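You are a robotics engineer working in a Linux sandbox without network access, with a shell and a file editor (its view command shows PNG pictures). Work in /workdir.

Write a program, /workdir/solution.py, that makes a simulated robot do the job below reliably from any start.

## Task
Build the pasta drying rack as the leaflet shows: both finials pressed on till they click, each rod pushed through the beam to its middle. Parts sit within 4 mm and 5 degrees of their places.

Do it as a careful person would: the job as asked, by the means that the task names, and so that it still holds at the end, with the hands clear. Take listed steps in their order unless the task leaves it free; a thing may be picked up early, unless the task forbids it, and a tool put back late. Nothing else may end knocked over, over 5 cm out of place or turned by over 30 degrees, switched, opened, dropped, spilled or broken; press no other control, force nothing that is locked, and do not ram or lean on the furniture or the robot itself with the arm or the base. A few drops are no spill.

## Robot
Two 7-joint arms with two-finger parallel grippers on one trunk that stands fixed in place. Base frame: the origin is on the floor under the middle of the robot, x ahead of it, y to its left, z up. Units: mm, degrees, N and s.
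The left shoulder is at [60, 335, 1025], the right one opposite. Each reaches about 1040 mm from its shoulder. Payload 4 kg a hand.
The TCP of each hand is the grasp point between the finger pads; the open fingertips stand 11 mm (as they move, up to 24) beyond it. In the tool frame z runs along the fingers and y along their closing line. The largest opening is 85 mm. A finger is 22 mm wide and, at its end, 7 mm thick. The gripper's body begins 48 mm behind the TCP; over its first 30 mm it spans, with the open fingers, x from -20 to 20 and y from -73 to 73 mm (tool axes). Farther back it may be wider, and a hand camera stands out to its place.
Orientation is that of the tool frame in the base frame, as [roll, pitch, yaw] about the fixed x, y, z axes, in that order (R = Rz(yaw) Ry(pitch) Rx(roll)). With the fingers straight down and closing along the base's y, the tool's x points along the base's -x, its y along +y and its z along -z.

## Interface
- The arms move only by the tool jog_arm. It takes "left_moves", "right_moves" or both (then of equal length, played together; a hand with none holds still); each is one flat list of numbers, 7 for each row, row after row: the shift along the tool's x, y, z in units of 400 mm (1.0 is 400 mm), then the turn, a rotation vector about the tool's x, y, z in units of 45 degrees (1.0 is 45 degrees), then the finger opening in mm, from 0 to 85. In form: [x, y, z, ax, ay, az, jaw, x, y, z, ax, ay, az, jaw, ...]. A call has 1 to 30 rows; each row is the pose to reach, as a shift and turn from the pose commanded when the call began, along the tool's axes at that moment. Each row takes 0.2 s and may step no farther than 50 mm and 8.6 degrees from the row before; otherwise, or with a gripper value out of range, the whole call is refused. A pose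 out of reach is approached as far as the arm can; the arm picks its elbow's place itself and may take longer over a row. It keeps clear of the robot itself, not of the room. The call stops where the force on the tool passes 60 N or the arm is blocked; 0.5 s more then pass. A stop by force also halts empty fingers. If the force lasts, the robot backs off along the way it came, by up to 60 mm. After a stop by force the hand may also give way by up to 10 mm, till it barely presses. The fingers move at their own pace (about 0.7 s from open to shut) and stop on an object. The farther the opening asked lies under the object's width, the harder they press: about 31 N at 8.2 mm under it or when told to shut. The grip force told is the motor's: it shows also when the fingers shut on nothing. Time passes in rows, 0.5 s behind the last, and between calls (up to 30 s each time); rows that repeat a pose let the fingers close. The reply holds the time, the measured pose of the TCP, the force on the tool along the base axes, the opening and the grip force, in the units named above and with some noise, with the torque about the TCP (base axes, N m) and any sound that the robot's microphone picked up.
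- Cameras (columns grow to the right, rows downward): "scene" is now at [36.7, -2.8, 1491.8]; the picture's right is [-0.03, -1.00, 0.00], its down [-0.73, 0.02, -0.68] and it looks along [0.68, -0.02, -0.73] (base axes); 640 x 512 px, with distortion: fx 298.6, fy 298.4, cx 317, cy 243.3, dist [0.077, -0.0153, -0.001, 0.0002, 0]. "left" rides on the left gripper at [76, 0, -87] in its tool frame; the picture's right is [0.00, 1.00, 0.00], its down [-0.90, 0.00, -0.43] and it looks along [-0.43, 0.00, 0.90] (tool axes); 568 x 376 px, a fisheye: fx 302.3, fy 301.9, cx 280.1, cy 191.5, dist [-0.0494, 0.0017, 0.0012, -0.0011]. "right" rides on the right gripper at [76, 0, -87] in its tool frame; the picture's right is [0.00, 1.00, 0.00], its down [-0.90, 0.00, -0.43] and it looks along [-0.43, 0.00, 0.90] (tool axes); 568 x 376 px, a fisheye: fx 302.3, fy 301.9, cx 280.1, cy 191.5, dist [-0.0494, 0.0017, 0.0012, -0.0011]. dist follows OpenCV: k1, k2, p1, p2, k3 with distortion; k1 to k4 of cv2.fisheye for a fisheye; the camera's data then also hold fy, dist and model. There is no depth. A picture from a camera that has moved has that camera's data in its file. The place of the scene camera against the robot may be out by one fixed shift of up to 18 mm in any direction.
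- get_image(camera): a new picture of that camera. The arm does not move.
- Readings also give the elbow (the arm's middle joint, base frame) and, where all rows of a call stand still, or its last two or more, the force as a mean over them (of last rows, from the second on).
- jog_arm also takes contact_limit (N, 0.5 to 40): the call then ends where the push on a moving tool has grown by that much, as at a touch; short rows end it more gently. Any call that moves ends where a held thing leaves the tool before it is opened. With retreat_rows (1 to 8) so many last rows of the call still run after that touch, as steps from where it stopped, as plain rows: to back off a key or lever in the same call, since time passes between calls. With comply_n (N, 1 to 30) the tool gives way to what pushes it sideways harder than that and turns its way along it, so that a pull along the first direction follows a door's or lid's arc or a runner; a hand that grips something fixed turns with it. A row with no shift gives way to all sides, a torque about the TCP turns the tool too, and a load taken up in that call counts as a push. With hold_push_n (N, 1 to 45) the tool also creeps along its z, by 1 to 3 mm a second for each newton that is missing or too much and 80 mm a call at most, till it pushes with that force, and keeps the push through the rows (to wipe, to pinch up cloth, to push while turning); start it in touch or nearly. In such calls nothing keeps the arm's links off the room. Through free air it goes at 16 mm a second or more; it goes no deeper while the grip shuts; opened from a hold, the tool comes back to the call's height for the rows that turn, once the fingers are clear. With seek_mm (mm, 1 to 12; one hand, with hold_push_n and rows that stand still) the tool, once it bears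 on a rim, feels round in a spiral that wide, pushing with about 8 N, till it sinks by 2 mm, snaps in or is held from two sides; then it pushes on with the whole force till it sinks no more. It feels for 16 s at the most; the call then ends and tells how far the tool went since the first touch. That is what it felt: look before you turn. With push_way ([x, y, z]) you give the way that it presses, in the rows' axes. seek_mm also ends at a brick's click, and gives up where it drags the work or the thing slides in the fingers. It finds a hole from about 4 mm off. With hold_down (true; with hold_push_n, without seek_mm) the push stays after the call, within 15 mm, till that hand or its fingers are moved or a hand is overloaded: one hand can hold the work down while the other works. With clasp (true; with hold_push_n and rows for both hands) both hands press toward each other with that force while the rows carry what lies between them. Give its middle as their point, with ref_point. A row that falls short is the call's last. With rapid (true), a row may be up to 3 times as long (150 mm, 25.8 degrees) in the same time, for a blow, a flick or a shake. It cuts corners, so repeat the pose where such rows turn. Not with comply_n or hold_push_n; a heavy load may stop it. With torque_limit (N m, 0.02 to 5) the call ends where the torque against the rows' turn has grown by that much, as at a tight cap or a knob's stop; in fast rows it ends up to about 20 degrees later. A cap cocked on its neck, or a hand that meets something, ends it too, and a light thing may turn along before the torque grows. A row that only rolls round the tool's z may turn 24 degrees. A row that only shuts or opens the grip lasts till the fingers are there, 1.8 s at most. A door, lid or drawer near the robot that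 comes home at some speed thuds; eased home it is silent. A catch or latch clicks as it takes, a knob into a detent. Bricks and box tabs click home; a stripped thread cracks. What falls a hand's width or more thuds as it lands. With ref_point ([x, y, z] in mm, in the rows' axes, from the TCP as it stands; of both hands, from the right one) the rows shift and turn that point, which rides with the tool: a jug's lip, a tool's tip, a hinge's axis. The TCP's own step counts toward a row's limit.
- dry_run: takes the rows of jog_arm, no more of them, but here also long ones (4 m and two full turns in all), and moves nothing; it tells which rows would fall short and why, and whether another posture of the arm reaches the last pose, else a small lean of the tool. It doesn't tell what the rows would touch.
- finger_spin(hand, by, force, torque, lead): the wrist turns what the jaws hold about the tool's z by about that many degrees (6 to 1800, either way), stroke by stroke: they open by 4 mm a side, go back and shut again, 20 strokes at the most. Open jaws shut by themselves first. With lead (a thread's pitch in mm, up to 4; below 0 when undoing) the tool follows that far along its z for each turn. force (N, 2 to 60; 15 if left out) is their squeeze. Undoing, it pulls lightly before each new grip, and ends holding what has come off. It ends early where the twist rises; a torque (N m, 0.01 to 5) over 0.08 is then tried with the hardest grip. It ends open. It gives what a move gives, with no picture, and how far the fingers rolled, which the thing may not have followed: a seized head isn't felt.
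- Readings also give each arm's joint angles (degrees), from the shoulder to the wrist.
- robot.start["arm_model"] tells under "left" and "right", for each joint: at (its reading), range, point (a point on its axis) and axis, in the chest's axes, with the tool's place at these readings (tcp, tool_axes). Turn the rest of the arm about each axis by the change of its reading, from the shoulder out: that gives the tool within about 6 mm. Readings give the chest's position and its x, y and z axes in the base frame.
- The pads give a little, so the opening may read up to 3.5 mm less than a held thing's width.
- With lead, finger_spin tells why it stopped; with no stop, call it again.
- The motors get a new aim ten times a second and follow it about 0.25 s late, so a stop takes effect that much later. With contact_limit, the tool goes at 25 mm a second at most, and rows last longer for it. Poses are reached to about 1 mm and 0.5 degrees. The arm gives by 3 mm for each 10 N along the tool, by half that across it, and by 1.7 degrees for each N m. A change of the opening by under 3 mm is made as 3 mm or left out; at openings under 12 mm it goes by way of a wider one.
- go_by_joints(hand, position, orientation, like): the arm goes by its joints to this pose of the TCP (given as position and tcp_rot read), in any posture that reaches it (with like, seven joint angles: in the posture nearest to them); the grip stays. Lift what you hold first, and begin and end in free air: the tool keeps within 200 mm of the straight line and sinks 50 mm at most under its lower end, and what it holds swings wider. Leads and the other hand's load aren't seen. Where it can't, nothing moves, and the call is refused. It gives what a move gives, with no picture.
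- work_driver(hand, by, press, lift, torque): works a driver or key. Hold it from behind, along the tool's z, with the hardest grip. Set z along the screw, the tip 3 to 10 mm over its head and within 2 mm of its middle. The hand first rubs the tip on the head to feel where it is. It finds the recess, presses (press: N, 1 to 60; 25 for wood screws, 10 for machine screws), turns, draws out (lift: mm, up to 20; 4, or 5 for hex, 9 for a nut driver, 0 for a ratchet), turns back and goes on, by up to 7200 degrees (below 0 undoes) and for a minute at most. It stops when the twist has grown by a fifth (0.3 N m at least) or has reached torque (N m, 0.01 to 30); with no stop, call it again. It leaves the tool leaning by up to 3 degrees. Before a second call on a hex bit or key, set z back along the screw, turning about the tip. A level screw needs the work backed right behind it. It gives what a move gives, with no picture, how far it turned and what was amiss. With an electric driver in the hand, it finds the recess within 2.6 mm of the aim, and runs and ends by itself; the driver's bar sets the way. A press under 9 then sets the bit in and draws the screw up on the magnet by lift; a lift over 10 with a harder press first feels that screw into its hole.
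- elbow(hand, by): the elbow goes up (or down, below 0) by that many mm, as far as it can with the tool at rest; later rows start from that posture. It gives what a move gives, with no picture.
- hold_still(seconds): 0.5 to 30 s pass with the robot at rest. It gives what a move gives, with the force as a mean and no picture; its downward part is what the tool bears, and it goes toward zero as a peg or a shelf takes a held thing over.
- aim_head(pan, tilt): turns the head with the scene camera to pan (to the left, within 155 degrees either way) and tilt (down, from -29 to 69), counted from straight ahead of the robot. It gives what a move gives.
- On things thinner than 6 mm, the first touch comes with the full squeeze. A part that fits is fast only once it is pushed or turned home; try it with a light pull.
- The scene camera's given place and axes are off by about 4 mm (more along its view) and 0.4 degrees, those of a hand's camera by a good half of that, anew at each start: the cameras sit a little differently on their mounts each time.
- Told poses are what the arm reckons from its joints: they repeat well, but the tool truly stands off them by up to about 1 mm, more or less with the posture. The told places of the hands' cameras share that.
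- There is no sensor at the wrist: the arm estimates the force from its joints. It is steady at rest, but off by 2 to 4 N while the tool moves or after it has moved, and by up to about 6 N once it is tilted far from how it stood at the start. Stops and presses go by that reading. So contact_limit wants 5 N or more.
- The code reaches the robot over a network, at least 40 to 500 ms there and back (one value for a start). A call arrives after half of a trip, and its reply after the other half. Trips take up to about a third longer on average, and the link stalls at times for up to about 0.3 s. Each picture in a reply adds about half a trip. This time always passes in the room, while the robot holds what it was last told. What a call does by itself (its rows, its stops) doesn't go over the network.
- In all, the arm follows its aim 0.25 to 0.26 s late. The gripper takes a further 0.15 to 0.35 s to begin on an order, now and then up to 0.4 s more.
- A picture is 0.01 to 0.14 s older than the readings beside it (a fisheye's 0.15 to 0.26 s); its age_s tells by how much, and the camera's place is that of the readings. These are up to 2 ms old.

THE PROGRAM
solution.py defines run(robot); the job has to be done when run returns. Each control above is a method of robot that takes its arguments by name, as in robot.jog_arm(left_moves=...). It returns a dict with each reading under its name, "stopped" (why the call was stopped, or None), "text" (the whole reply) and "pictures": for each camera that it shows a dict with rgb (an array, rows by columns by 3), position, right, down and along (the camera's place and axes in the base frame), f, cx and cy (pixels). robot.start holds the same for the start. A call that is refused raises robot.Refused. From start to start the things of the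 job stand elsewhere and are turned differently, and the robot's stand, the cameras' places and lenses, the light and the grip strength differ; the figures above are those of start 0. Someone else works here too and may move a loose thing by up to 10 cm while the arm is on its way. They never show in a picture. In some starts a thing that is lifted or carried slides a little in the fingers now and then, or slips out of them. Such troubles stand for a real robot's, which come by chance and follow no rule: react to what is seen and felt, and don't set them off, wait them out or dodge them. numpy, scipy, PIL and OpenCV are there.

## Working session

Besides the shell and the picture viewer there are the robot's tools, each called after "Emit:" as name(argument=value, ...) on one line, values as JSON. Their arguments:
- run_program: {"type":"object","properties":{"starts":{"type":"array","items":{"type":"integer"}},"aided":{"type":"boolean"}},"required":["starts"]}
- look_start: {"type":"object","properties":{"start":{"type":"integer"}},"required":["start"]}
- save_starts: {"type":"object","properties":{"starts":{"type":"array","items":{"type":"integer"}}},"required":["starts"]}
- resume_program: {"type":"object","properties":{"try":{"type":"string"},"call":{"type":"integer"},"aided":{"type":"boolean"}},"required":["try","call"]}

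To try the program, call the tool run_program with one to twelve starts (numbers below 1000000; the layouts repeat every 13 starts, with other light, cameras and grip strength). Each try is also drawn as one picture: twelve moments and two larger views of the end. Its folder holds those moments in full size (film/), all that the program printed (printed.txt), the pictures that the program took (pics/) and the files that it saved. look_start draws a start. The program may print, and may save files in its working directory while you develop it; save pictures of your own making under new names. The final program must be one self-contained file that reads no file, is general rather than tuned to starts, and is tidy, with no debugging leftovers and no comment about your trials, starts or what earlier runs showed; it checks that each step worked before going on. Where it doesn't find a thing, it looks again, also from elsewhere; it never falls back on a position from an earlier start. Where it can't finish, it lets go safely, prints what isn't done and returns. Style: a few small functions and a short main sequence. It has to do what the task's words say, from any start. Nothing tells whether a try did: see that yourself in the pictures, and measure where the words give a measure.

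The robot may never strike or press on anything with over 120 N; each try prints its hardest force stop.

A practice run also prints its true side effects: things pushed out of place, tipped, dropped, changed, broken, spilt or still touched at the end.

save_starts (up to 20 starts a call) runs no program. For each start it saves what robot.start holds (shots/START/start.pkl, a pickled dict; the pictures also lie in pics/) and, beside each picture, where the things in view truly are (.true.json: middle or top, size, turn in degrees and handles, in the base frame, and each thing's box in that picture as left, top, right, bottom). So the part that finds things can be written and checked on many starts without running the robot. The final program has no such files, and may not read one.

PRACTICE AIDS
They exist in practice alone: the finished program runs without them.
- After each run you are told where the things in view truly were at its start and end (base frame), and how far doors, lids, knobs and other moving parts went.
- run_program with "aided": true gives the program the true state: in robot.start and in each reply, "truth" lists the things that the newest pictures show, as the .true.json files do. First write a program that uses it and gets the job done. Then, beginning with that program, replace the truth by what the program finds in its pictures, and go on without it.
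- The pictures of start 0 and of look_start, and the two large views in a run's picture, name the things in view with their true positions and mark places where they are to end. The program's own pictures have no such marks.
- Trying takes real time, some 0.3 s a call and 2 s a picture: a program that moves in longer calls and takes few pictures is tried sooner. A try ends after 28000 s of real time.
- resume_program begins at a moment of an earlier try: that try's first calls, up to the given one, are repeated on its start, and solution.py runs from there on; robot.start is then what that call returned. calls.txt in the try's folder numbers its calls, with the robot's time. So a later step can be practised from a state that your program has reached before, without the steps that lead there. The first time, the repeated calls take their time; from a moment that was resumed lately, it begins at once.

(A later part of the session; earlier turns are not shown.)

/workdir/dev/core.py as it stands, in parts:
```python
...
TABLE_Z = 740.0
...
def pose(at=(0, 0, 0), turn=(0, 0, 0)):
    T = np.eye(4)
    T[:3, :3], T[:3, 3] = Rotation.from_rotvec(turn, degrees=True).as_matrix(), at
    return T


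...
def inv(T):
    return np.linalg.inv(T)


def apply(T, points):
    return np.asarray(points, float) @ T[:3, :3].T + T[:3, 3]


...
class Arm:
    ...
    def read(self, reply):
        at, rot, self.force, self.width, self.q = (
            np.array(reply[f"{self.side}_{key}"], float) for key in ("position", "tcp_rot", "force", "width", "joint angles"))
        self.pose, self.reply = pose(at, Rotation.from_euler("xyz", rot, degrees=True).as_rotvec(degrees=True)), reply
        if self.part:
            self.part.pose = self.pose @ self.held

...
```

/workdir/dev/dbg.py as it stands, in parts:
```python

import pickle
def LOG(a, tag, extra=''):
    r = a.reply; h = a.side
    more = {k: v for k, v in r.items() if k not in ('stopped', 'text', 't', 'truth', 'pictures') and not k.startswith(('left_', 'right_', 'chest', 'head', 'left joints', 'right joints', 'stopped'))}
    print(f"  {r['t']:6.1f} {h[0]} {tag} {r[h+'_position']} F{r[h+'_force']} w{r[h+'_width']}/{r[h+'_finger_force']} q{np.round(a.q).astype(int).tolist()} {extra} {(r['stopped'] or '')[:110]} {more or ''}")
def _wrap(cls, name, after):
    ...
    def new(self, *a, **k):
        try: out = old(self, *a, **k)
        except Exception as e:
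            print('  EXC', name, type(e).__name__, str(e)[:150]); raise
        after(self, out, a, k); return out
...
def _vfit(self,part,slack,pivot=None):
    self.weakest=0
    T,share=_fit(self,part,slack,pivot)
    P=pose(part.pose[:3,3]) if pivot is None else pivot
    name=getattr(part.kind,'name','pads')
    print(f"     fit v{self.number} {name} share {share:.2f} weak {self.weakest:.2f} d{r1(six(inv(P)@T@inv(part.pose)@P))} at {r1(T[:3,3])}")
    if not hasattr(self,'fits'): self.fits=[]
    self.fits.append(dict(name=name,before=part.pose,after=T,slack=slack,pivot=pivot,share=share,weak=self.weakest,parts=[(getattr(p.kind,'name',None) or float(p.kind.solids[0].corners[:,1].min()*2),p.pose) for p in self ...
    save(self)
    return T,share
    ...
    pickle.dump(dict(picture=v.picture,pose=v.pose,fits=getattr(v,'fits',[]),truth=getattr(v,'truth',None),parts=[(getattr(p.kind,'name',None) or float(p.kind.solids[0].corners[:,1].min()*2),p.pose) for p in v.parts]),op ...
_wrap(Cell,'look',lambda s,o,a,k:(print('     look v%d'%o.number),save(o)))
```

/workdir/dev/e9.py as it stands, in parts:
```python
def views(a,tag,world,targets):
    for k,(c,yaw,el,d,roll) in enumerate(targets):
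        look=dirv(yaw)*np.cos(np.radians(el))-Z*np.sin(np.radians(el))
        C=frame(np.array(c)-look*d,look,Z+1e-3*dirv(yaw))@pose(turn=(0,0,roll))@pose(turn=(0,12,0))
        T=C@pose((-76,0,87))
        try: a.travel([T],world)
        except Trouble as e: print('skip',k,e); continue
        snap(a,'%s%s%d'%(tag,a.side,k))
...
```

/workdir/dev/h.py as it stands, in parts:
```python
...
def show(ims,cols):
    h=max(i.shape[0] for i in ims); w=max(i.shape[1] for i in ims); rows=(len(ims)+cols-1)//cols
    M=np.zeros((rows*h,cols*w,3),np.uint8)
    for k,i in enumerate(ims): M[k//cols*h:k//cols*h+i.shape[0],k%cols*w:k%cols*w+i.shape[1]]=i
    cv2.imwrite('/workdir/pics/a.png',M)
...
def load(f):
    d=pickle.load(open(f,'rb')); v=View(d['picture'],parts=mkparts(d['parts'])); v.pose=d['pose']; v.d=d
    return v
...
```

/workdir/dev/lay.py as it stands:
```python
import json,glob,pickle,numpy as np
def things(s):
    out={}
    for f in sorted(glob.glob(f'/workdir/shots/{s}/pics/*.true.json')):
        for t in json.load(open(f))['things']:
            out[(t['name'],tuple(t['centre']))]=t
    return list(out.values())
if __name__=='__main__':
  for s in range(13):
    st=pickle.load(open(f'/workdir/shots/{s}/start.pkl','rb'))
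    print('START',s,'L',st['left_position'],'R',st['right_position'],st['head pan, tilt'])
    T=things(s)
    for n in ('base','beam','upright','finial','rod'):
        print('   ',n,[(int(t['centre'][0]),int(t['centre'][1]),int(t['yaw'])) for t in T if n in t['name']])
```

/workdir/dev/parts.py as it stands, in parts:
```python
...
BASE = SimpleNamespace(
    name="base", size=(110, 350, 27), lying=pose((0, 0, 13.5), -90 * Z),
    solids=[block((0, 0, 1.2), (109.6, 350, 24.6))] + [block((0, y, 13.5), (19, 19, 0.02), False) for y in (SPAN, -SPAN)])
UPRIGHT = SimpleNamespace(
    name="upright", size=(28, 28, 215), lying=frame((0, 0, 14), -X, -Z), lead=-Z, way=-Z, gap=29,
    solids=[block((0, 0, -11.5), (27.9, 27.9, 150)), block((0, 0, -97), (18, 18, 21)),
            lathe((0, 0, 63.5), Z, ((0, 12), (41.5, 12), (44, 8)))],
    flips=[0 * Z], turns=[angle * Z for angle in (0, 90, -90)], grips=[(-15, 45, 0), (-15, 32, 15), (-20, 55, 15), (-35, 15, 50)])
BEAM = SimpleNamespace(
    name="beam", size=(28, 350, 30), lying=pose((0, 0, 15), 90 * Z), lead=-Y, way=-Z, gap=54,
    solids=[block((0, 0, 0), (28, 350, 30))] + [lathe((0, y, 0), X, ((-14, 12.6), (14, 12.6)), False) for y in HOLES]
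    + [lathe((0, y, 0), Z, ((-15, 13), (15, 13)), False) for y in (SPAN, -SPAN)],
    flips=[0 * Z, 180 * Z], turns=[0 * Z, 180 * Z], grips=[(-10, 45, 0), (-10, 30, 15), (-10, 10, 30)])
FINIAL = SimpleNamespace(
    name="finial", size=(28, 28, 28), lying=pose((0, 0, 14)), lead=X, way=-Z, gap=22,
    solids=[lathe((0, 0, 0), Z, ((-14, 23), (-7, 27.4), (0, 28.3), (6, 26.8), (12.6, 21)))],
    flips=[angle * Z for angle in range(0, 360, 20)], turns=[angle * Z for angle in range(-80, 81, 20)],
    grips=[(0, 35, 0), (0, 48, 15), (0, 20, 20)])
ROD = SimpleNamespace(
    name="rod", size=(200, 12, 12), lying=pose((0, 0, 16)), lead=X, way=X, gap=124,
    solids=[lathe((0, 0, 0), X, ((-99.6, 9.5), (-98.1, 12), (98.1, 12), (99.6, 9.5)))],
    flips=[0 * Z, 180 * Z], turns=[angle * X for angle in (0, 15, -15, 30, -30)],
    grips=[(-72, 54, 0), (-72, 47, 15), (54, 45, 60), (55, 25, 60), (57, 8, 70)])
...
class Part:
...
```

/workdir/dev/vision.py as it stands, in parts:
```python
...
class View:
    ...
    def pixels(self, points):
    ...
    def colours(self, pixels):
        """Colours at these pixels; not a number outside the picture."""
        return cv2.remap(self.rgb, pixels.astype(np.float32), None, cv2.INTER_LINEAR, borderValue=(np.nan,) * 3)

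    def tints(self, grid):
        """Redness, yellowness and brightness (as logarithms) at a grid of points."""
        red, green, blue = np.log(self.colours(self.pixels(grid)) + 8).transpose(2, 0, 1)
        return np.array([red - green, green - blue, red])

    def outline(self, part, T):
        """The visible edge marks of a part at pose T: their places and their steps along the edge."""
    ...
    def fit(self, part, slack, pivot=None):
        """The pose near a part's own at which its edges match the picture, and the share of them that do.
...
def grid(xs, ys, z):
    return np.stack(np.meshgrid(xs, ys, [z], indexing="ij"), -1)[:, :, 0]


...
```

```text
truly, at the start (base frame, mm): pasta rack base middle [795.0, -35.0, 753.0], turned -107.0 degrees; rack upright middle [574.0, 82.0, 754.0], turned -83.0 degrees; rack upright middle [563.0, -213.0, 754.0], turned -87.0 degrees; rack beam middle [652.0, -14.0, 755.0], turned -88.0 degrees; drying rod middle [765.0, 381.0, 756.0], turned -91.0 degrees; drying rod middle [765.0, 339.0, 756.0], turned -91.0 degrees; drying rod middle [764.0, 297.0, 756.0], turned -91.0 degrees; drying rod middle [764.0, 255.0, 756.0], turned -91.0 degrees; drying rod middle [752.0, -290.0, 756.0], turned -80.0 degrees; drying rod middle [760.0, -332.0, 756.0], turned -80.0 degrees; drying rod middle [767.0, -373.0, 756.0], turned -80.0 degrees; drying rod middle [775.0, -414.0, 756.0], turned -80.0 degrees; rack finial middle [511.0, 55.0, 754.0], turned 124.0 degrees; rack finial middle [496.0, -280.0, 754.0], turned 65.0 degrees
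truly, at the end (base frame, mm): pasta rack base middle [795.0, -35.0, 753.0], turned -107.0 degrees; rack upright middle [574.0, 82.0, 754.0], turned -83.0 degrees; rack upright middle [563.0, -213.0, 754.0], turned -87.0 degrees; rack beam middle [652.0, -14.0, 755.0], turned -88.0 degrees; drying rod middle [765.0, 381.0, 756.0], turned -91.0 degrees; drying rod middle [765.0, 339.0, 756.0], turned -91.0 degrees; drying rod middle [764.0, 297.0, 756.0], turned -91.0 degrees; drying rod middle [764.0, 255.0, 756.0], turned -91.0 degrees; drying rod middle [752.0, -290.0, 756.0], turned -80.0 degrees; drying rod middle [760.0, -332.0, 756.0], turned -80.0 degrees; drying rod middle [767.0, -373.0, 756.0], turned -80.0 degrees; drying rod middle [775.0, -414.0, 756.0], turned -80.0 degrees; rack finial middle [511.0, 55.0, 754.0], turned 124.0 degrees; rack finial middle [496.0, -280.0, 754.0], turned 65.0 degrees
     fit v2 pads share 0.90 weak 0.72 d[0.2, 0.5, -0.3, -0.0, 0.0, 0.0] at [315.2, 567.0, 1082.0]
     fit v3 pads share 0.87 weak 0.64 d[-0.8, 3.3, 0.2, -0.0, 0.0, 0.0] at [432.9, -154.3, 1076.5]
     6.5 r gbj [232.2, -257.7, 1030.3] F[0.2, -1.5, 0.8] w85.3/0.1 q[35, -16, 9, 123, 3, 73, 153] dq 0  
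[461.9, -650.3, 0.0, 0.0, 0.0, -0.5]
    14.6 l gbj [470.1, 467.3, 1045.6] F[-0.5, 1.5, 0.7] w85.3/0.1 q[-31, 17, -24, 88, 16, 74, 6] dq 1  
    22.5 l gbj [582.2, 258.8, 1051.0] F[0.5, 1.3, -0.7] w85.3/0.2 q[-26, 30, -58, 82, 34, 69, 146] dq 0  
     look v4
    32.0 l gbj [470.1, 462.1, 1018.9] F[1.0, 0.0, 0.2] w85.3/0.0 q[-30, 18, -23, 92, 15, 70, 6] dq 3  
    40.0 l gbj [315.3, 566.3, 1030.0] F[1.2, -0.3, 0.3] w85.3/0.1 q[-35, 7, 9, 102, -1, 71, -136] dq 3  
    43.2 r gbj [579.7, -61.3, 1051.1] F[0.6, -3.6, 0.4] w85.3/0.1 q[30, 29, -2, 69, 9, 70, 145] dq 1  
     look v5
    53.1 r gbj [588.1, -228.2, 1023.4] F[-1.5, -2.9, 0.4] w85.3/0.1 q[32, 28, 32, 77, -12, 70, -1] dq 0  
    61.3 r gbj [576.4, -381.2, 1051.8] F[-0.2, -1.5, -0.2] w85.3/0.0 q[35, 27, 64, 87, -32, 69, -148] dq 0  
     look v6
    71.2 r gbj [400.7, -259.9, 1037.5] F[-0.5, -2.6, -0.1] w85.3/0.1 q[31, 5, 32, 104, -15, 71, 2] dq 4  
    79.6 r gbj [232.1, -257.5, 1030.3] F[-1.5, -2.8, -0.7] w85.3/0.0 q[35, -16, 9, 123, 2, 73, 153] dq 0

start 6: the program ran to its end; ended at 53 s after 21 calls; force stops 0; side effects: none; picture: runs/019_start6/film.png
truly, at the start (base frame, mm): pasta rack base middle [772.0, -65.0, 753.0], turned -102.0 degrees; rack upright middle [566.0, 126.0, 754.0], turned -93.0 degrees; rack upright middle [568.0, -170.0, 754.0], turned -94.0 degrees; rack beam middle [630.0, 7.0, 755.0], turned -88.0 degrees; drying rod middle [665.0, 405.0, 756.0], turned -96.0 degrees; drying rod middle [661.0, 364.0, 756.0], turned -96.0 degrees; drying rod middle [656.0, 322.0, 756.0], turned -96.0 degrees; drying rod middle [652.0, 280.0, 756.0], turned -96.0 degrees; drying rod middle [727.0, -367.0, 756.0], turned -55.0 degrees; drying rod middle [751.0, -401.0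, 756.0], turned -55.0 degrees; drying rod middle [775.0, -436.0, 756.0], turned -55.0 degrees; drying rod middle [799.0, -470.0, 756.0], turned -55.0 degrees; rack finial middle [509.0, 147.0, 754.0], turned 64.0 degrees; rack finial middle [619.0, -212.0, 754.0], turned -93.0 degrees; rod rest middle [763.0, -419.0, 746.0], turned -55.0 degrees; rod rest middle [658.0, 343.0, 746.0], turned -96.0 degrees
truly, at the end (base frame, mm): pasta rack base middle [772.0, -65.0, 753.0], turned -102.0 degrees; rack upright middle [566.0, 126.0, 754.0], turned -93.0 degrees; rack upright middle [568.0, -170.0, 754.0], turned -94.0 degrees; rack beam middle [630.0, 7.0, 755.0], turned -88.0 degrees; drying rod middle [665.0, 405.0, 756.0], turned -96.0 degrees; drying rod middle [661.0, 364.0, 756.0], turned -96.0 degrees; drying rod middle [656.0, 322.0, 756.0], turned -96.0 degrees; drying rod middle [652.0, 280.0, 756.0], turned -96.0 degrees; drying rod middle [727.0, -367.0, 756.0], turned -55.0 degrees; drying rod middle [751.0, -401.0, 756.0], turned -55.0 degrees; drying rod middle [775.0, -436.0, 756.0], turned -55.0 degrees; drying rod middle [799.0, -470.0, 756.0], turned -55.0 degrees; rack finial middle [509.0, 147.0, 754.0], turned 64.0 degrees; rack finial middle [619.0, -212.0, 754.0], turned -93.0 degrees; rod rest middle [658.0, 343.0, 746.0], turned -96.0 degrees; rod rest middle [763.0, -419.0, 746.0], turned -55.0 degrees
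     fit v2 pads share 0.83 weak 0.58 d[0.6, -0.5, -0.1, 0.0, 0.0, -0.0] at [420.6, 184.6, 1071.6]
     6.6 l gbj [417.9, 282.5, 1021.2] F[-0.4, -1.2, 0.5] w85.1/0.0 q[-35, 28, -66, 93, 24, 84, 146] dq 0  
     9.2 l gbj [421.6, 385.3, 1029.9] F[0.2, 1.1, -0.8] w85.1/0.1 q[-63, 41, -96, 98, 41, 88, 143] dq 0  
     fit v3 pads share 0.90 weak 0.74 d[-1.0, 1.1, 5.0, -0.0, -0.0, 0.0] at [483.6, -248.3, 998.5]
    12.7 r gbj [431.4, -221.1, 972.2] F[-0.3, 1.2, -0.6] w85.1/0.0 q[4, 25, -22, 92, 11, 77, 118] dq 1  
    20.2 r gbj [448.2, -337.0, 958.8] F[-0.2, 2.2, 0.4] w85.1/0.0 q[16, 29, 25, 90, -10, 80, -8] dq 2  
    27.7 r gbj [482.5, -449.1, 1030.3] F[0.2, 0.3, 0.1] w85.1/0.0 q[30, 32, 75, 88, -31, 84, -133] dq 1  
[490.2, -601.5, 0.0, 0.0, 0.0, 0.2]
    30.2 l gbj [599.0, 308.7, 1051.0] F[0.0, 0.6, 1.5] w85.1/0.1 q[-37, 43, -81, 79, 52, 80, 140] dq 0  
     look v4
    35.0 l gbj [628.0, 156.5, 1049.8] F[-0.7, 0.2, 1.4] w85.1/0.1 q[-11, 46, -71, 66, 53, 85, 131] dq 0  
    37.5 l gbj [599.5, -11.3, 1051.6] F[-0.6, 0.5, -0.1] w85.1/0.0 q[15, 49, -62, 52, 56, 90, 121] dq 2  
     look v5
    42.7 l gbj [562.2, 221.6, 1041.3] F[0.6, 0.5, 0.5] w85.1/0.2 q[-24, 44, -77, 75, 46, 88, 133] dq 2  
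    45.6 l gbj [420.7, 385.0, 1030.3] F[-0.4, 0.1, 1.2] w85.1/0.0 q[-63, 41, -96, 98, 41, 88, 143] dq 0  
    48.2 r gbj [600.9, -331.2, 1051.2] F[1.0, 0.0, 0.9] w85.1/0.0 q[42, 34, 74, 82, -41, 74, -148] dq 1  
     look v6
    53.1 r gbj [482.8, -448.6, 1030.1] F[-0.2, 0.3, 0.4] w85.1/0.0 q[30, 32, 75, 88, -31, 83, -133] dq 1

start 7: the program ran to its end; ended at 49 s after 24 calls; force stops 0; side effects: none; picture: runs/019_start7/film.png
truly, at the start (base frame, mm): pasta rack base middle [831.0, -152.0, 753.0], turned -82.0 degrees; rack upright middle [584.0, 1.0, 754.0], turned -89.0 degrees; rack upright middle [591.0, -260.0, 754.0], turned -85.0 degrees; rack beam middle [661.0, -188.0, 755.0], turned -93.0 degrees; drying rod middle [664.0, 299.0, 756.0], turned -70.0 degrees; drying rod middle [679.0, 259.0, 756.0], turned -70.0 degrees; drying rod middle [693.0, 220.0, 756.0], turned -70.0 degrees; drying rod middle [707.0, 180.0, 756.0], turned -70.0 degrees; drying rod middle [689.0, -441.0, 756.0], turned -112.0 degrees; drying rod middle [674.0, -480.0, 756.0], turned -112.0 degrees; drying rod middle [658.0, -519.0, 756.0], turned -112.0 degrees; drying rod middle [643.0, -558.0, 756.0], turned -112.0 degrees; rack finial middle [529.0, 14.0, 754.0], turned -53.0 degrees; rack finial middle [525.0, -195.0, 754.0], turned -7.0 degrees; rod rest middle [686.0, 239.0, 746.0], turned -70.0 degrees; rod rest middle [666.0, -500.0, 746.0], turned -112.0 degrees
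truly, at the end (base frame, mm): pasta rack base middle [831.0, -152.0, 753.0], turned -82.0 degrees; rack upright middle [584.0, 1.0, 754.0], turned -89.0 degrees; rack upright middle [591.0, -260.0, 754.0], turned -85.0 degrees; rack beam middle [661.0, -188.0, 755.0], turned -93.0 degrees; drying rod middle [664.0, 299.0, 756.0], turned -70.0 degrees; drying rod middle [679.0, 259.0, 756.0], turned -70.0 degrees; drying rod middle [693.0, 220.0, 756.0], turned -70.0 degrees; drying rod middle [707.0, 180.0, 756.0], turned -70.0 degrees; drying rod middle [689.0, -441.0, 756.0], turned -112.0 degrees; drying rod middle [674.0, -480.0, 756.0], turned -112.0 degrees; drying rod middle [658.0, -519.0, 756.0], turned -112.0 degrees; drying rod middle [643.0, -558.0, 756.0], turned -112.0 degrees; rack finial middle [529.0, 14.0, 754.0], turned -53.0 degrees; rack finial middle [525.0, -195.0, 754.0], turned -7.0 degrees; rod rest middle [686.0, 239.0, 746.0], turned -70.0 degrees; red tape gun middle [694.0, 564.0, 769.0], turned 10.0 degrees
     fit v2 pads share 0.87 weak 0.64 d[2.6, -0.3, -2.1, 0.0, 0.0, -0.0] at [448.2, 89.8, 1064.0]
     6.2 l gbj [459.3, 240.0, 1010.6] F[-0.1, 0.3, -0.3] w85.2/0.0 q[-21, 32, -58, 85, 26, 86, 143] dq 0  
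     8.8 l gbj [450.7, 390.3, 1029.9] F[0.2, -0.6, -0.1] w85.2/0.0 q[-59, 42, -92, 93, 42, 89, 145] dq 0  
     fit v3 pads share 0.88 weak 0.67 d[0.7, -1.7, 2.5, 0.0, -0.0, -0.0] at [470.1, -273.0, 1042.7]
    11.1 r gbj [365.2, -346.2, 1039.1] F[0.1, -0.7, 0.0] w85.2/0.0 q[-63, 29, -91, 102, 28, 86, 147] dq 0  
    13.7 r gbj [270.1, -371.5, 1029.4] F[0.6, 0.1, 0.9] w85.2/0.1 q[-100, 31, -122, 118, 26, 80, 149] dq 5  
[479.0, -694.8, 0.0, 0.0, 0.0, -0.2]
    16.4 l gbj [595.2, 214.5, 1051.2] F[-0.6, 1.8, -0.4] w85.2/0.0 q[-24, 41, -76, 77, 51, 80, 132] dq 1  
     look v4
    20.6 l gbj [626.8, 75.0, 1028.9] F[-1.8, 0.6, -0.5] w85.2/0.0 q[7, 46, -49, 54, 40, 85, 132] dq 1  
    23.0 l gbj [593.6, -105.4, 1051.3] F[-0.8, 1.4, -0.8] w85.2/0.1 q[38, 51, -25, 31, 31, 91, 131] dq 0  
     look v5
    28.2 l gbj [590.2, 188.3, 1007.7] F[-0.7, 0.6, -0.2] w85.2/0.1 q[-10, 46, -57, 62, 36, 89, 139] dq 1  
    31.3 l gbj [450.8, 390.5, 1030.5] F[-1.5, -1.0, 0.2] w85.2/0.0 q[-58, 42, -92, 93, 42, 89, 145] dq 0  
    34.0 r gbj [330.3, -290.6, 1045.9] F[0.1, -0.1, 2.0] w85.2/0.2 q[-65, 23, -96, 105, 20, 83, 136] dq 0  
    36.6 r gbj [472.9, -304.1, 1033.5] F[-0.4, -0.2, 1.0] w85.2/0.0 q[-38, 25, -59, 90, 20, 76, 136] dq 0  
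    39.3 r gbj [612.9, -351.5, 1051.6] F[-0.5, 0.1, -0.5] w85.2/0.1 q[-12, 26, -23, 75, 20, 69, 137] dq 0  
     look v6
    44.3 r gbj [484.1, -287.9, 1041.0] F[-0.7, 0.2, 1.7] w85.2/0.0 q[-47, 23, -69, 95, 21, 67, 138] dq 0  
    46.6 r gbj [377.4, -333.2, 1033.9] F[1.4, 1.5, 0.2] w85.2/0.0 q[-76, 27, -97, 107, 24, 73, 144] dq 1  
    48.7 r gbj [270.6, -371.6, 1030.2] F[0.8, 0.0, 1.3] w85.2/0.0 q[-101, 31, -123, 118, 26, 80, 149] dq 5

start 8: the program ran to its end; ended at 48 s after 22 calls; force stops 0; side effects: none; picture: runs/019_start8/film.png
truly, at the start (base frame, mm): pasta rack base middle [829.0, 10.0, 753.0], turned -79.0 degrees; rack upright middle [603.0, 144.0, 754.0], turned -79.0 degrees; rack upright middle [634.0, -144.0, 754.0], turned -83.0 degrees; rack beam middle [691.0, -24.0, 755.0], turned -90.0 degrees; drying rod middle [748.0, 427.0, 756.0], turned -78.0 degrees; drying rod middle [757.0, 386.0, 756.0], turned -78.0 degrees; drying rod middle [765.0, 345.0, 756.0], turned -78.0 degrees; drying rod middle [774.0, 303.0, 756.0], turned -78.0 degrees; drying rod middle [699.0, -342.0, 756.0], turned -80.0 degrees; drying rod middle [707.0, -384.0, 756.0], turned -80.0 degrees; drying rod middle [714.0, -425.0, 756.0], turned -80.0 degrees; drying rod middle [721.0, -466.0, 756.0], turned -80.0 degrees; rack finial middle [673.0, 213.0, 754.0], turned -54.0 degrees; rack finial middle [764.0, -256.0, 754.0], turned 22.0 degrees; rod rest middle [710.0, -404.0, 746.0], turned -80.0 degrees; rod rest middle [761.0, 365.0, 746.0], turned -78.0 degrees
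truly, at the end (base frame, mm): pasta rack base middle [829.0, 10.0, 753.0], turned -79.0 degrees; rack upright middle [603.0, 144.0, 754.0], turned -79.0 degrees; rack upright middle [634.0, -144.0, 754.0], turned -83.0 degrees; rack beam middle [691.0, -24.0, 755.0], turned -90.0 degrees; drying rod middle [748.0, 427.0, 756.0], turned -78.0 degrees; drying rod middle [757.0, 386.0, 756.0], turned -78.0 degrees; drying rod middle [765.0, 345.0, 756.0], turned -78.0 degrees; drying rod middle [774.0, 303.0, 756.0], turned -78.0 degrees; drying rod middle [699.0, -342.0, 756.0], turned -80.0 degrees; drying rod middle [707.0, -384.0, 756.0], turned -80.0 degrees; drying rod middle [714.0, -425.0, 756.0], turned -80.0 degrees; drying rod middle [721.0, -466.0, 756.0], turned -80.0 degrees; rack finial middle [673.0, 213.0, 754.0], turned -54.0 degrees; rack finial middle [764.0, -256.0, 754.0], turned 22.0 degrees; rod rest middle [710.0, -404.0, 746.0], turned -80.0 degrees; rod rest middle [761.0, 365.0, 746.0], turned -78.0 degrees
     fit v2 pads share 0.89 weak 0.71 d[2.1, 1.7, -2.8, -0.0, 0.0, 0.0] at [492.2, 227.2, 1024.4]
     6.9 l gbj [494.2, 426.0, 1029.7] F[-0.1, -0.3, 2.0] w85.2/0.0 q[-55, 48, -90, 84, 48, 94, 150] dq 0  
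     fit v3 pads share 0.85 weak 0.67 d[-0.0, 0.4, 3.5, 0.0, -0.0, -0.0] at [486.6, -241.2, 1023.8]
    10.3 r gbj [480.0, -268.4, 992.7] F[0.6, -1.4, 0.2] w85.2/0.1 q[-16, 28, -38, 86, 16, 78, 104] dq 0  
    12.2 r gbj [476.5, -281.2, 982.9] F[1.6, -0.1, 0.7] w85.2/0.0 q[-13, 28, -30, 86, 13, 78, 88] dq 0  
    17.8 r gbj [464.5, -350.5, 957.9] F[-0.4, 0.3, -2.2] w85.2/0.2 q[4, 29, 11, 87, -4, 80, -4] dq 0  
    23.4 r gbj [476.9, -414.2, 993.7] F[2.2, -1.1, -0.8] w85.2/0.0 q[21, 30, 51, 88, -21, 81, -96] dq 1  
    26.4 r gbj [486.3, -441.2, 1030.2] F[0.5, -0.6, 0.3] w85.2/0.0 q[29, 30, 70, 88, -28, 82, -138] dq 0  
[530.0, -605.0, 0.0, 0.0, 0.0, 0.0]
    28.6 l gbj [642.5, 304.9, 1051.1] F[0.4, 2.4, 0.6] w85.2/0.0 q[-31, 48, -81, 70, 57, 85, 142] dq 0  
     look v4
    32.6 l gbj [663.9, 155.0, 1032.1] F[-0.4, 1.0, 0.6] w85.2/0.0 q[-4, 48, -59, 55, 47, 85, 139] dq 1  
    34.7 l gbj [642.3, -15.6, 1051.9] F[-0.2, 1.8, -0.4] w85.2/0.1 q[23, 49, -39, 40, 40, 87, 134] dq 1  
     look v5
    39.2 l gbj [614.2, 235.9, 1015.2] F[-0.2, -0.5, 1.3] w85.2/0.1 q[-16, 47, -62, 62, 42, 90, 143] dq 1  
    41.9 l gbj [494.0, 425.7, 1029.6] F[-1.2, 0.3, 1.4] w85.2/0.1 q[-55, 48, -90, 84, 48, 94, 150] dq 0  
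    43.8 r gbj [642.3, -334.4, 1050.8] F[0.9, -1.5, -2.4] w85.2/0.0 q[36, 41, 74, 73, -46, 80, -148] dq 1  
     look v6
    47.4 r gbj [486.5, -441.5, 1029.8] F[1.0, -0.3, -0.4] w85.2/0.1 q[29, 30, 70, 88, -29, 82, -137] dq 0

start 9: the program ran to its end; ended at 46 s after 19 calls; force stops 0; side effects: none; picture: runs/019_start9/film.png
truly, at the start (base frame, mm): pasta rack base middle [792.0, 12.0, 753.0], turned -71.0 degrees; rack upright middle [573.0, 146.0, 754.0], turned -83.0 degrees; rack upright middle [548.0, -100.0, 754.0], turned -93.0 degrees; rack beam middle [651.0, -19.0, 755.0], turned -90.0 degrees; drying rod middle [681.0, 403.0, 756.0], turned -61.0 degrees; drying rod middle [702.0, 366.0, 756.0], turned -61.0 degrees; drying rod middle [722.0, 330.0, 756.0], turned -61.0 degrees; drying rod middle [743.0, 293.0, 756.0], turned -61.0 degrees; drying rod middle [767.0, -332.0, 756.0], turned -89.0 degrees; drying rod middle [767.0, -374.0, 756.0], turned -89.0 degrees; drying rod middle [768.0, -416.0, 756.0], turned -89.0 degrees; drying rod middle [768.0, -458.0, 756.0], turned -89.0 degrees; rack finial middle [513.0, 210.0, 754.0], turned -93.0 degrees; rack finial middle [854.0, -227.0, 754.0], turned 7.0 degrees; rod rest middle [712.0, 348.0, 746.0], turned -61.0 degrees
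truly, at the end (base frame, mm): pasta rack base middle [792.0, 12.0, 753.0], turned -71.0 degrees; rack upright middle [573.0, 146.0, 754.0], turned -83.0 degrees; rack upright middle [548.0, -100.0, 754.0], turned -93.0 degrees; rack beam middle [651.0, -19.0, 755.0], turned -90.0 degrees; drying rod middle [681.0, 403.0, 756.0], turned -61.0 degrees; drying rod middle [702.0, 366.0, 756.0], turned -61.0 degrees; drying rod middle [722.0, 330.0, 756.0], turned -61.0 degrees; drying rod middle [743.0, 293.0, 756.0], turned -61.0 degrees; drying rod middle [767.0, -332.0, 756.0], turned -89.0 degrees; drying rod middle [767.0, -374.0, 756.0], turned -89.0 degrees; drying rod middle [768.0, -416.0, 756.0], turned -89.0 degrees; drying rod middle [768.0, -458.0, 756.0], turned -89.0 degrees; rack finial middle [513.0, 210.0, 754.0], turned -93.0 degrees; rack finial middle [854.0, -227.0, 754.0], turned 7.0 degrees; rod rest middle [767.0, -395.0, 746.0], turned -89.0 degrees; rod rest middle [712.0, 348.0, 746.0], turned -61.0 degrees
     fit v2 pads share 0.86 weak 0.62 d[-1.5, 0.1, 0.1, 0.0, -0.0, 0.0] at [474.2, 266.9, 1088.0]
     6.3 l gbj [413.0, 315.7, 1023.6] F[1.6, -1.5, 1.2] w85.1/0.1 q[-41, 27, -66, 93, 23, 85, 152] dq 0  
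     8.9 l gbj [372.3, 367.0, 1030.0] F[2.7, -0.4, 1.1] w85.1/0.1 q[-70, 38, -103, 106, 37, 86, 140] dq 0  
     fit v3 pads share 0.83 weak 0.54 d[-0.5, 1.8, -2.5, -0.0, -0.0, 0.0] at [439.7, -134.0, 1070.6]
    17.0 r gbj [448.6, -293.8, 992.3] F[0.3, 0.7, 0.6] w85.1/0.1 q[18, 23, 18, 89, -6, 81, 3] dq 1  
    25.0 r gbj [439.6, -435.5, 1029.9] F[0.1, 1.8, 0.3] w85.1/0.1 q[38, 27, 80, 96, -27, 80, -134] dq 0  
[480.0, -615.0, 0.0, 0.0, 0.0, 0.0]
    27.6 l gbj [592.2, 294.8, 1050.9] F[-0.4, 1.4, 0.1] w85.1/0.1 q[-36, 41, -78, 80, 49, 79, 140] dq 0  
     look v4
    31.9 l gbj [620.0, 144.4, 1045.7] F[1.5, 1.2, 0.9] w85.1/0.0 q[-8, 43, -63, 66, 47, 82, 132] dq 1  
    34.2 l gbj [592.3, -25.3, 1051.5] F[1.9, 0.3, 0.5] w85.1/0.0 q[20, 46, -49, 51, 45, 86, 124] dq 1  
     look v5
    39.2 l gbj [534.2, 209.9, 1037.1] F[2.1, 0.1, 1.0] w85.1/0.1 q[-25, 41, -74, 78, 40, 85, 133] dq 1  
    42.2 l gbj [372.5, 366.7, 1030.2] F[1.6, -0.6, 0.8] w85.1/0.0 q[-70, 38, -104, 106, 38, 86, 139] dq 0  
    44.0 r gbj [592.1, -344.5, 1051.0] F[0.4, -1.2, 1.8] w85.1/0.1 q[41, 34, 74, 84, -40, 74, -146] dq 1  
     look v6

start 10: the program ran to its end; ended at 25 s after 17 calls; force stops 0; side effects: none; picture: runs/019_start10/film.png
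truly, at the start (base frame, mm): pasta rack base middle [779.0, -64.0, 753.0], turned 75.0 degrees; rack upright middle [558.0, -14.0, 754.0], turned -88.0 degrees; rack upright middle [580.0, -251.0, 754.0], turned -90.0 degrees; rack beam middle [628.0, -138.0, 755.0], turned -90.0 degrees; drying rod middle [653.0, 294.0, 756.0], turned -90.0 degrees; drying rod middle [653.0, 252.0, 756.0], turned -90.0 degrees; drying rod middle [652.0, 210.0, 756.0], turned -90.0 degrees; drying rod middle [652.0, 168.0, 756.0], turned -90.0 degrees; drying rod middle [651.0, -419.0, 756.0], turned -72.0 degrees; drying rod middle [664.0, -459.0, 756.0], turned -72.0 degrees; drying rod middle [677.0, -499.0, 756.0], turned -72.0 degrees; drying rod middle [690.0, -539.0, 756.0], turned -72.0 degrees; rack finial middle [643.0, 107.0, 754.0], turned 53.0 degrees; rack finial middle [532.0, -186.0, 754.0], turned -87.0 degrees; rod rest middle [652.0, 231.0, 746.0], turned -90.0 degrees; rod rest middle [671.0, -479.0, 746.0], turned -72.0 degrees
truly, at the end (base frame, mm): pasta rack base middle [779.0, -64.0, 753.0], turned 75.0 degrees; rack upright middle [558.0, -14.0, 754.0], turned -88.0 degrees; rack upright middle [580.0, -251.0, 754.0], turned -90.0 degrees; rack beam middle [628.0, -138.0, 755.0], turned -90.0 degrees; drying rod middle [653.0, 294.0, 756.0], turned -90.0 degrees; drying rod middle [653.0, 252.0, 756.0], turned -90.0 degrees; drying rod middle [652.0, 210.0, 756.0], turned -90.0 degrees; drying rod middle [652.0, 168.0, 756.0], turned -90.0 degrees; drying rod middle [651.0, -419.0, 756.0], turned -72.0 degrees; drying rod middle [664.0, -459.0, 756.0], turned -72.0 degrees; drying rod middle [677.0, -499.0, 756.0], turned -72.0 degrees; drying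 rod middle [690.0, -539.0, 756.0], turned -72.0 degrees; rack finial middle [643.0, 107.0, 754.0], turned 53.0 degrees; rack finial middle [532.0, -186.0, 754.0], turned -87.0 degrees; rod rest middle [671.0, -479.0, 746.0], turned -72.0 degrees; rod rest middle [652.0, 231.0, 746.0], turned -90.0 degrees
     fit v2 pads share 0.90 weak 0.72 d[1.7, -2.2, -1.1, 0.0, -0.0, -0.0] at [503.0, 199.9, 1013.7]
     5.6 l gbj [504.6, 402.3, 1030.3] F[0.3, 0.4, 0.2] w85.2/0.0 q[-51, 46, -86, 83, 45, 92, 149] dq 0  
     fit v3 pads share 0.86 weak 0.63 d[-0.9, 1.3, 1.5, -0.0, -0.0, 0.0] at [557.0, -346.2, 1008.7]
     7.7 r gbj [455.8, -547.3, 1030.2] F[0.9, -0.6, 0.5] w85.2/0.1 q[8, 27, 58, 86, -23, 80, -129] dq 0  
[483.5, -706.4, 0.0, 0.0, 0.0, 0.2]
     9.8 l gbj [591.5, 203.2, 1051.7] F[-0.2, -0.1, 0.3] w85.2/0.1 q[-23, 42, -78, 78, 53, 82, 129] dq 0  
     look v4
    13.3 l gbj [625.9, 66.2, 1025.0] F[-0.5, 1.1, 0.7] w85.2/0.1 q[9, 47, -50, 52, 41, 87, 130] dq 1  
    15.4 l gbj [592.5, -116.0, 1051.2] F[-0.2, -0.7, 0.0] w85.2/0.1 q[40, 53, -24, 26, 31, 93, 131] dq 1  
     look v5
    19.3 l gbj [618.6, 183.7, 1004.6] F[-0.7, -2.2, -0.2] w85.2/0.0 q[-5, 49, -53, 54, 37, 92, 141] dq 1  
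    22.1 l gbj [504.3, 402.2, 1029.8] F[0.4, -0.3, -0.2] w85.2/0.0 q[-51, 46, -86, 83, 45, 92, 149] dq 0  
    24.3 r gbj [593.8, -436.1, 1051.1] F[0.0, -1.6, -1.1] w85.2/0.0 q[21, 28, 55, 81, -32, 70, -144] dq 0  
     look v6
```

```bash
cd /workdir/dev; python - <<'E'
s=open('dbg.py').read()
s=s.replace("import pickle\n","import pickle\n_LOG=open('log.txt','w')\ndef log(*a): print(*a,file=_LOG,flush=True)\n",1)
s=s.replace('    print(f"  {r','    log(f"  {r').replace("print('  EXC'","log('  EXC'").replace('    print(f"     fit','    log(f"     fit').replace("(print('     look","(log('     look")
open('dbg.py','w').write(s)
E
cat > t13.py <<'E'
from h import *
ims=[]
for s in (0,2,4,7,9,12):
    d=f'/workdir/runs/019_start{s}/'; table=pickle.load(open(d+'table.pkl','rb')); vs=[load(d+f'v00{i}.pkl') for i in (4,5,6)]
    G=apply(table,grid(np.arange(0,520,2.5),np.arange(0,1200,2.5),762))
    W=[]
    for v in vs:
        red,yellow,bright=v.tints(G)
        green=(red<np.nanpercentile(red,35))&(bright>np.nanpercentile(bright,25))
        r0,y0,b0=(np.median(t[green]) for t in (red,yellow,bright))
        print(s,round(r0,2),round(y0,2),round(b0,2))
        W.append(np.dstack([(red-r0)/.8+.25,(yellow-y0)/.8+.5,(bright-b0)/1.5+.5]))
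    W=np.nan_to_num(W[1]); ims.append(np.hstack([cv2.cvtColor((W[::-1,::-1,k].clip(0,1)*255).astype(np.uint8),cv2.COLOR_GRAY2BGR) for k in range(3)]+[np.nan_to_num(vs[1].colours(vs[1].pixels(G)))[::-1,::-1,::-1].astype(np.uint8)]))
show(ims,1)
E
python t13.py 2>&1 | tr '\n' ';'
```

```text
0 -0.11 0.23 5.06;0 -0.11 0.23 5.03;0 -0.09 0.23 5.05;2 -0.1 0.27 4.96;2 -0.1 0.27 4.86;2 -0.05 0.33 4.76;4 -0.07 0.24 5.26;4 -0.1 0.24 5.11;4 -0.1 0.24 5.12;7 -0.08 0.28 5.13;7 -0.08 0.28 5.12;7 -0.09 0.28 4.9;9 -0.09 0.2 5.07;9 -0.09 0.2 5.01;9 -0.11 0.17 4.99;12 -0.14 0.19 5.23;12 -0.14 0.19 5.22;12 -0.14 0.19 5.18;
```

View /workdir/pics/a.png

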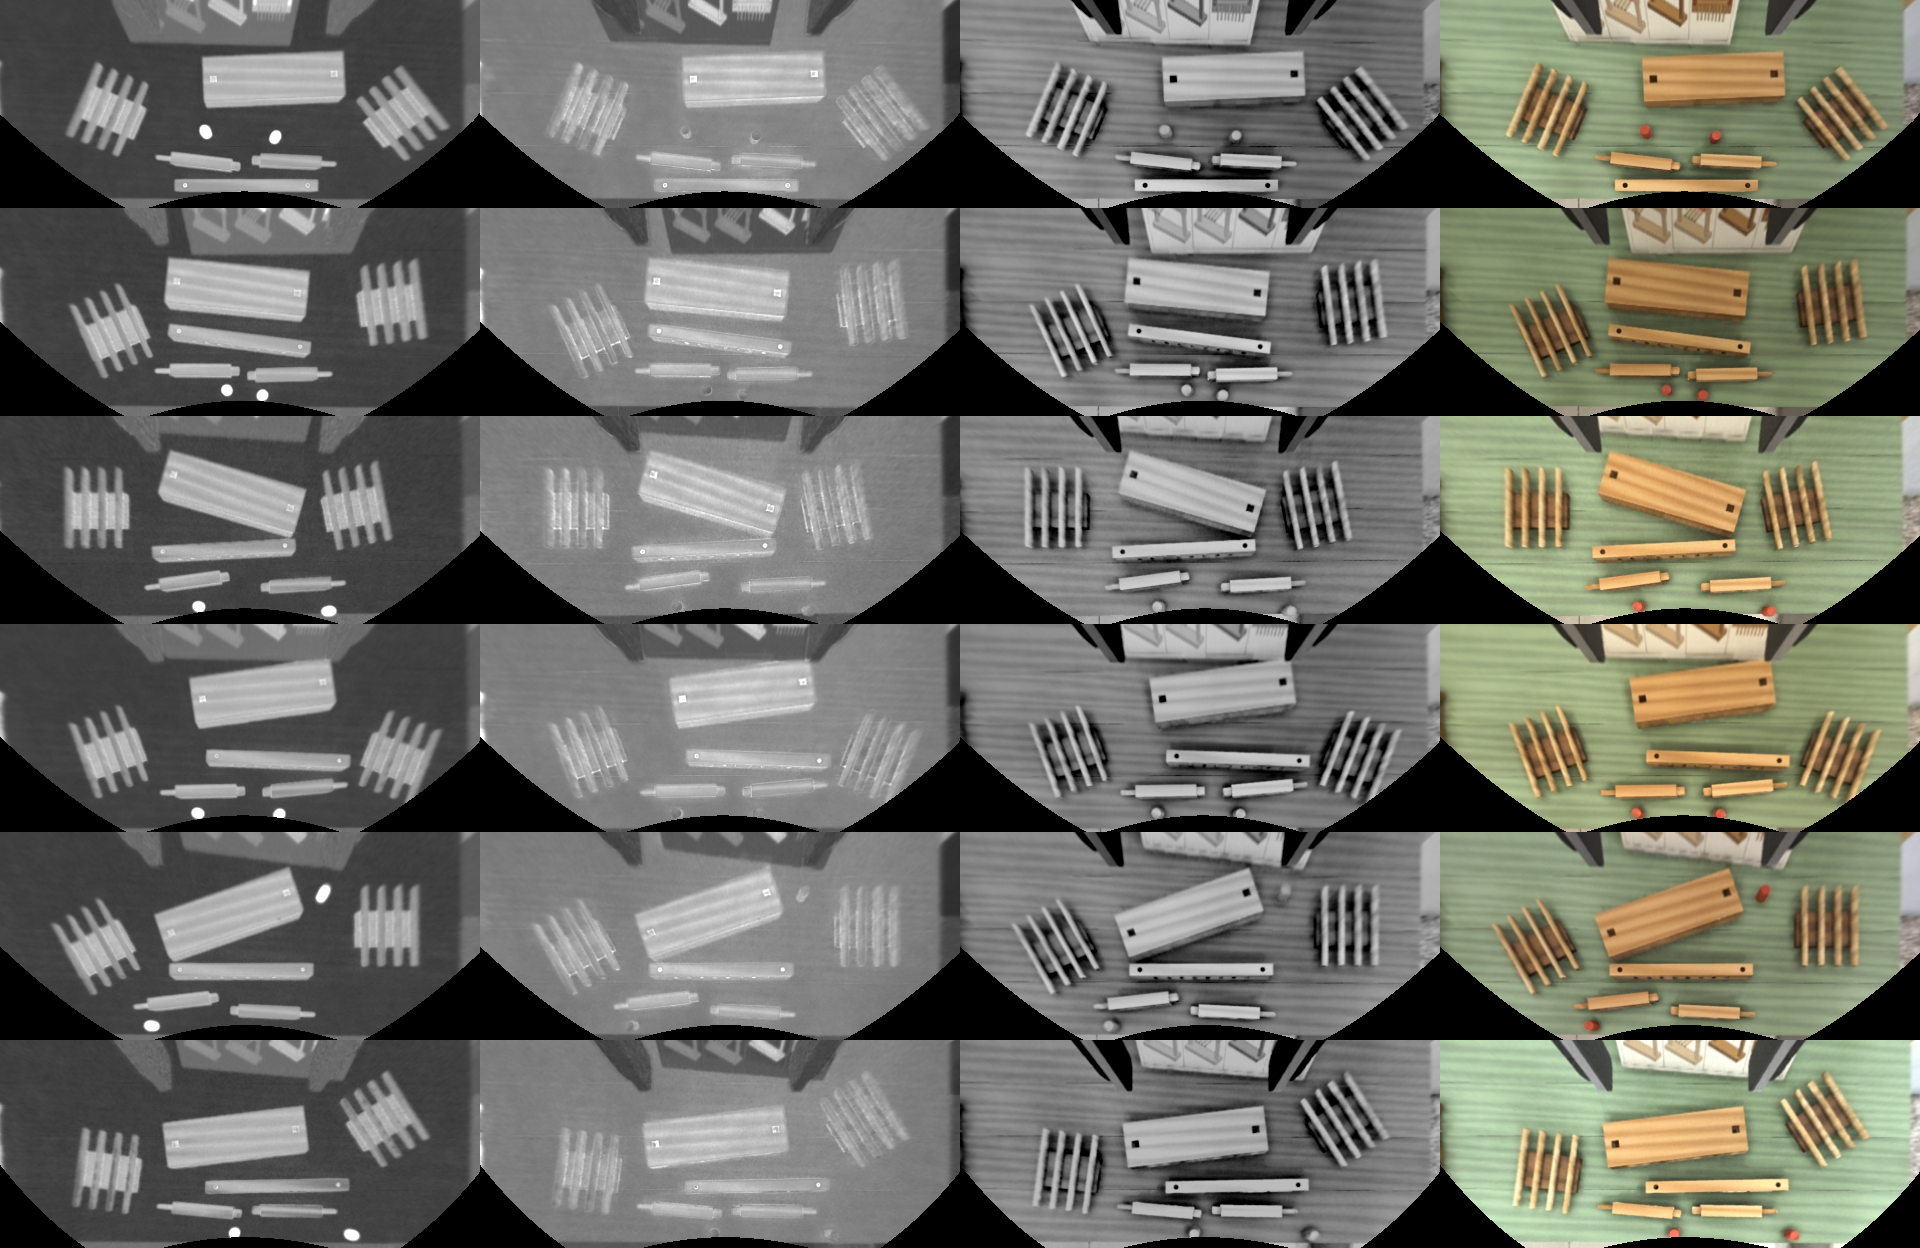

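```bash
cd /workdir/dev; cat >> vision.py <<'E'


def colour_map(views, plane, red):
    """How much like a red finial, or else like light wood, each point of a plane looks, over all the views."""
    total, weight = 0, 1e-6
    for view in views:
        tints = view.tints(plane)
        green = (tints[0] < np.nanpercentile(tints[0], 30)) & (tints[2] > np.nanpercentile(tints[2], 25))
        redness, yellow, bright = np.nan_to_num(tints - np.median(tints[:, green], 1)[:, None, None], nan=-1)
        likeness = ((redness - yellow - 0.35) / 0.25).clip(0, 1)
        if not red:
            likeness = np.minimum.reduce([(redness - 0.12) / 0.14, yellow / 0.1, (bright + 0.15) / 0.35, 1 - likeness]).clip(0, 1)
        seen = (bright > -0.8) * (400 / np.linalg.norm(plane - view.pose[:3, 3], axis=-1)) ** 4
        total, weight = total + seen * likeness, weight + seen
    return (total / weight).astype(np.float32)


def footprint(kind, T, shape):
    """A part at pose T as seen from above, on a map with cells of CELL mm."""
    image = np.zeros(shape, np.uint8)
    for solid in kind.solids:
        cv2.fillConvexPoly(image, cv2.convexHull((apply(T, solid.corners)[:, 1::-1] * 16 / CELL).astype(np.int32)), 1, shift=4)
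    return image > 0


def search(views, table, kind, count, known):
    """Up to count parts of a kind that lie on the table, apart from the known ones."""
    plane = apply(table, grid(np.arange(0, 600, CELL), np.arange(0, 1250, CELL), TABLE_Z + kind.lying[2, 3] + min(kind.size) / 4))
    image, found = colour_map(views, plane, kind is FINIAL), []
    for part in known:
        if part.pose[2, 3] < TABLE_Z + 40:
            image[ndimage.binary_dilation(footprint(part.kind, inv(table) @ part.pose, image.shape), iterations=2)] = 0
    half, yaws, scores = int(max(kind.size) / 2 / CELL) + 10, range(0, 360 if kind is UPRIGHT else 180, 3), []
    for yaw in yaws:
        inside = footprint(kind, pose((half * CELL, half * CELL, 0), yaw * Z) @ kind.lying, (2 * half + 1,) * 2)
        ring = np.abs(ndimage.distance_transform_edt(~inside) - 4) < 2.1
        scores.append(cv2.filter2D(image, -1, inside / inside.sum() - ring / ring.sum(), borderType=cv2.BORDER_CONSTANT))
    score, best = np.max(scores, 0), np.argmax(scores, 0)
    for _ in range(count + 5):
        cell = np.unravel_index(score.argmax(), score.shape)
        if len(found) == count or score[cell] < 0.35:
            break
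        part = Part(kind, table @ pose((cell[0] * CELL, cell[1] * CELL, TABLE_Z), yaws[best[cell]] * Z) @ kind.lying)
        print('   cand',kind.name,round(float(score[cell]),2),end=' ')
        score[ndimage.binary_dilation(footprint(kind, inv(table) @ part.pose, image.shape), iterations=5)] = 0
        view = max(views, key=lambda view: len(view.outline(part, part.pose)[0]) / np.linalg.norm((view.pose - part.pose)[:3, 3]))
        part.pose, share = view.fit(part, (4, 4, 1, 0.2, 0.2, 2))
        print(round(share,2),round(getattr(view,'weakest',0),2))
        if share > 0.5:
            found.append(part)
    return found
E
sed -i 's/^# -\{64\} pictures$/&\n\nCELL = 2.5\n/' vision.py
cat > t14.py <<'E'
from h import *
import io,contextlib
for s in (0,1,2,3,4,5,6,7,8,9,10,12):
    d=f'/workdir/runs/019_start{s}/'; table=pickle.load(open(d+'table.pkl','rb')); vs=[load(d+f'v00{i}.pkl') for i in (4,5,6)]
    known=[]; t=time.time(); T=things(s); out=[]; buf=io.StringIO()
    for kind,n in ((BASE,1),(BEAM,1),(UPRIGHT,2),(FINIAL,2),(ROD,8)):
        b=io.StringIO()
        with contextlib.redirect_stdout(b): f=search(vs,table,kind,n+1,known)
        known+=f
        v=np.array([l.split()[2:] for l in b.getvalue().splitlines()],float)
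        e=[min(np.linalg.norm(p.pose[:3,3]-x['centre']) for x in T if kind.name in x['name'] and 'rest' not in x['name']) for p in f]
        out.append(f"{kind.name}:{len(f)} e{max(e):.1f} {v[:n].min(0).tolist()} {v[n:].max(0).tolist() if len(v)>n else ''}")
    print(s,round(time.time()-t,1),' | '.join(out))
E
python t14.py 2>&1 | tail -20
```

```text
Traceback (most recent call last):
  File "/workdir/dev/t14.py", line 12, in <module>
    out.append(f"{kind.name}:{len(f)} e{max(e):.1f} {v[:n].min(0).tolist()} {v[n:].max(0).tolist() if len(v)>n else ''}")
                                        ~~~^^^
ValueError: max() iterable argument is empty
```

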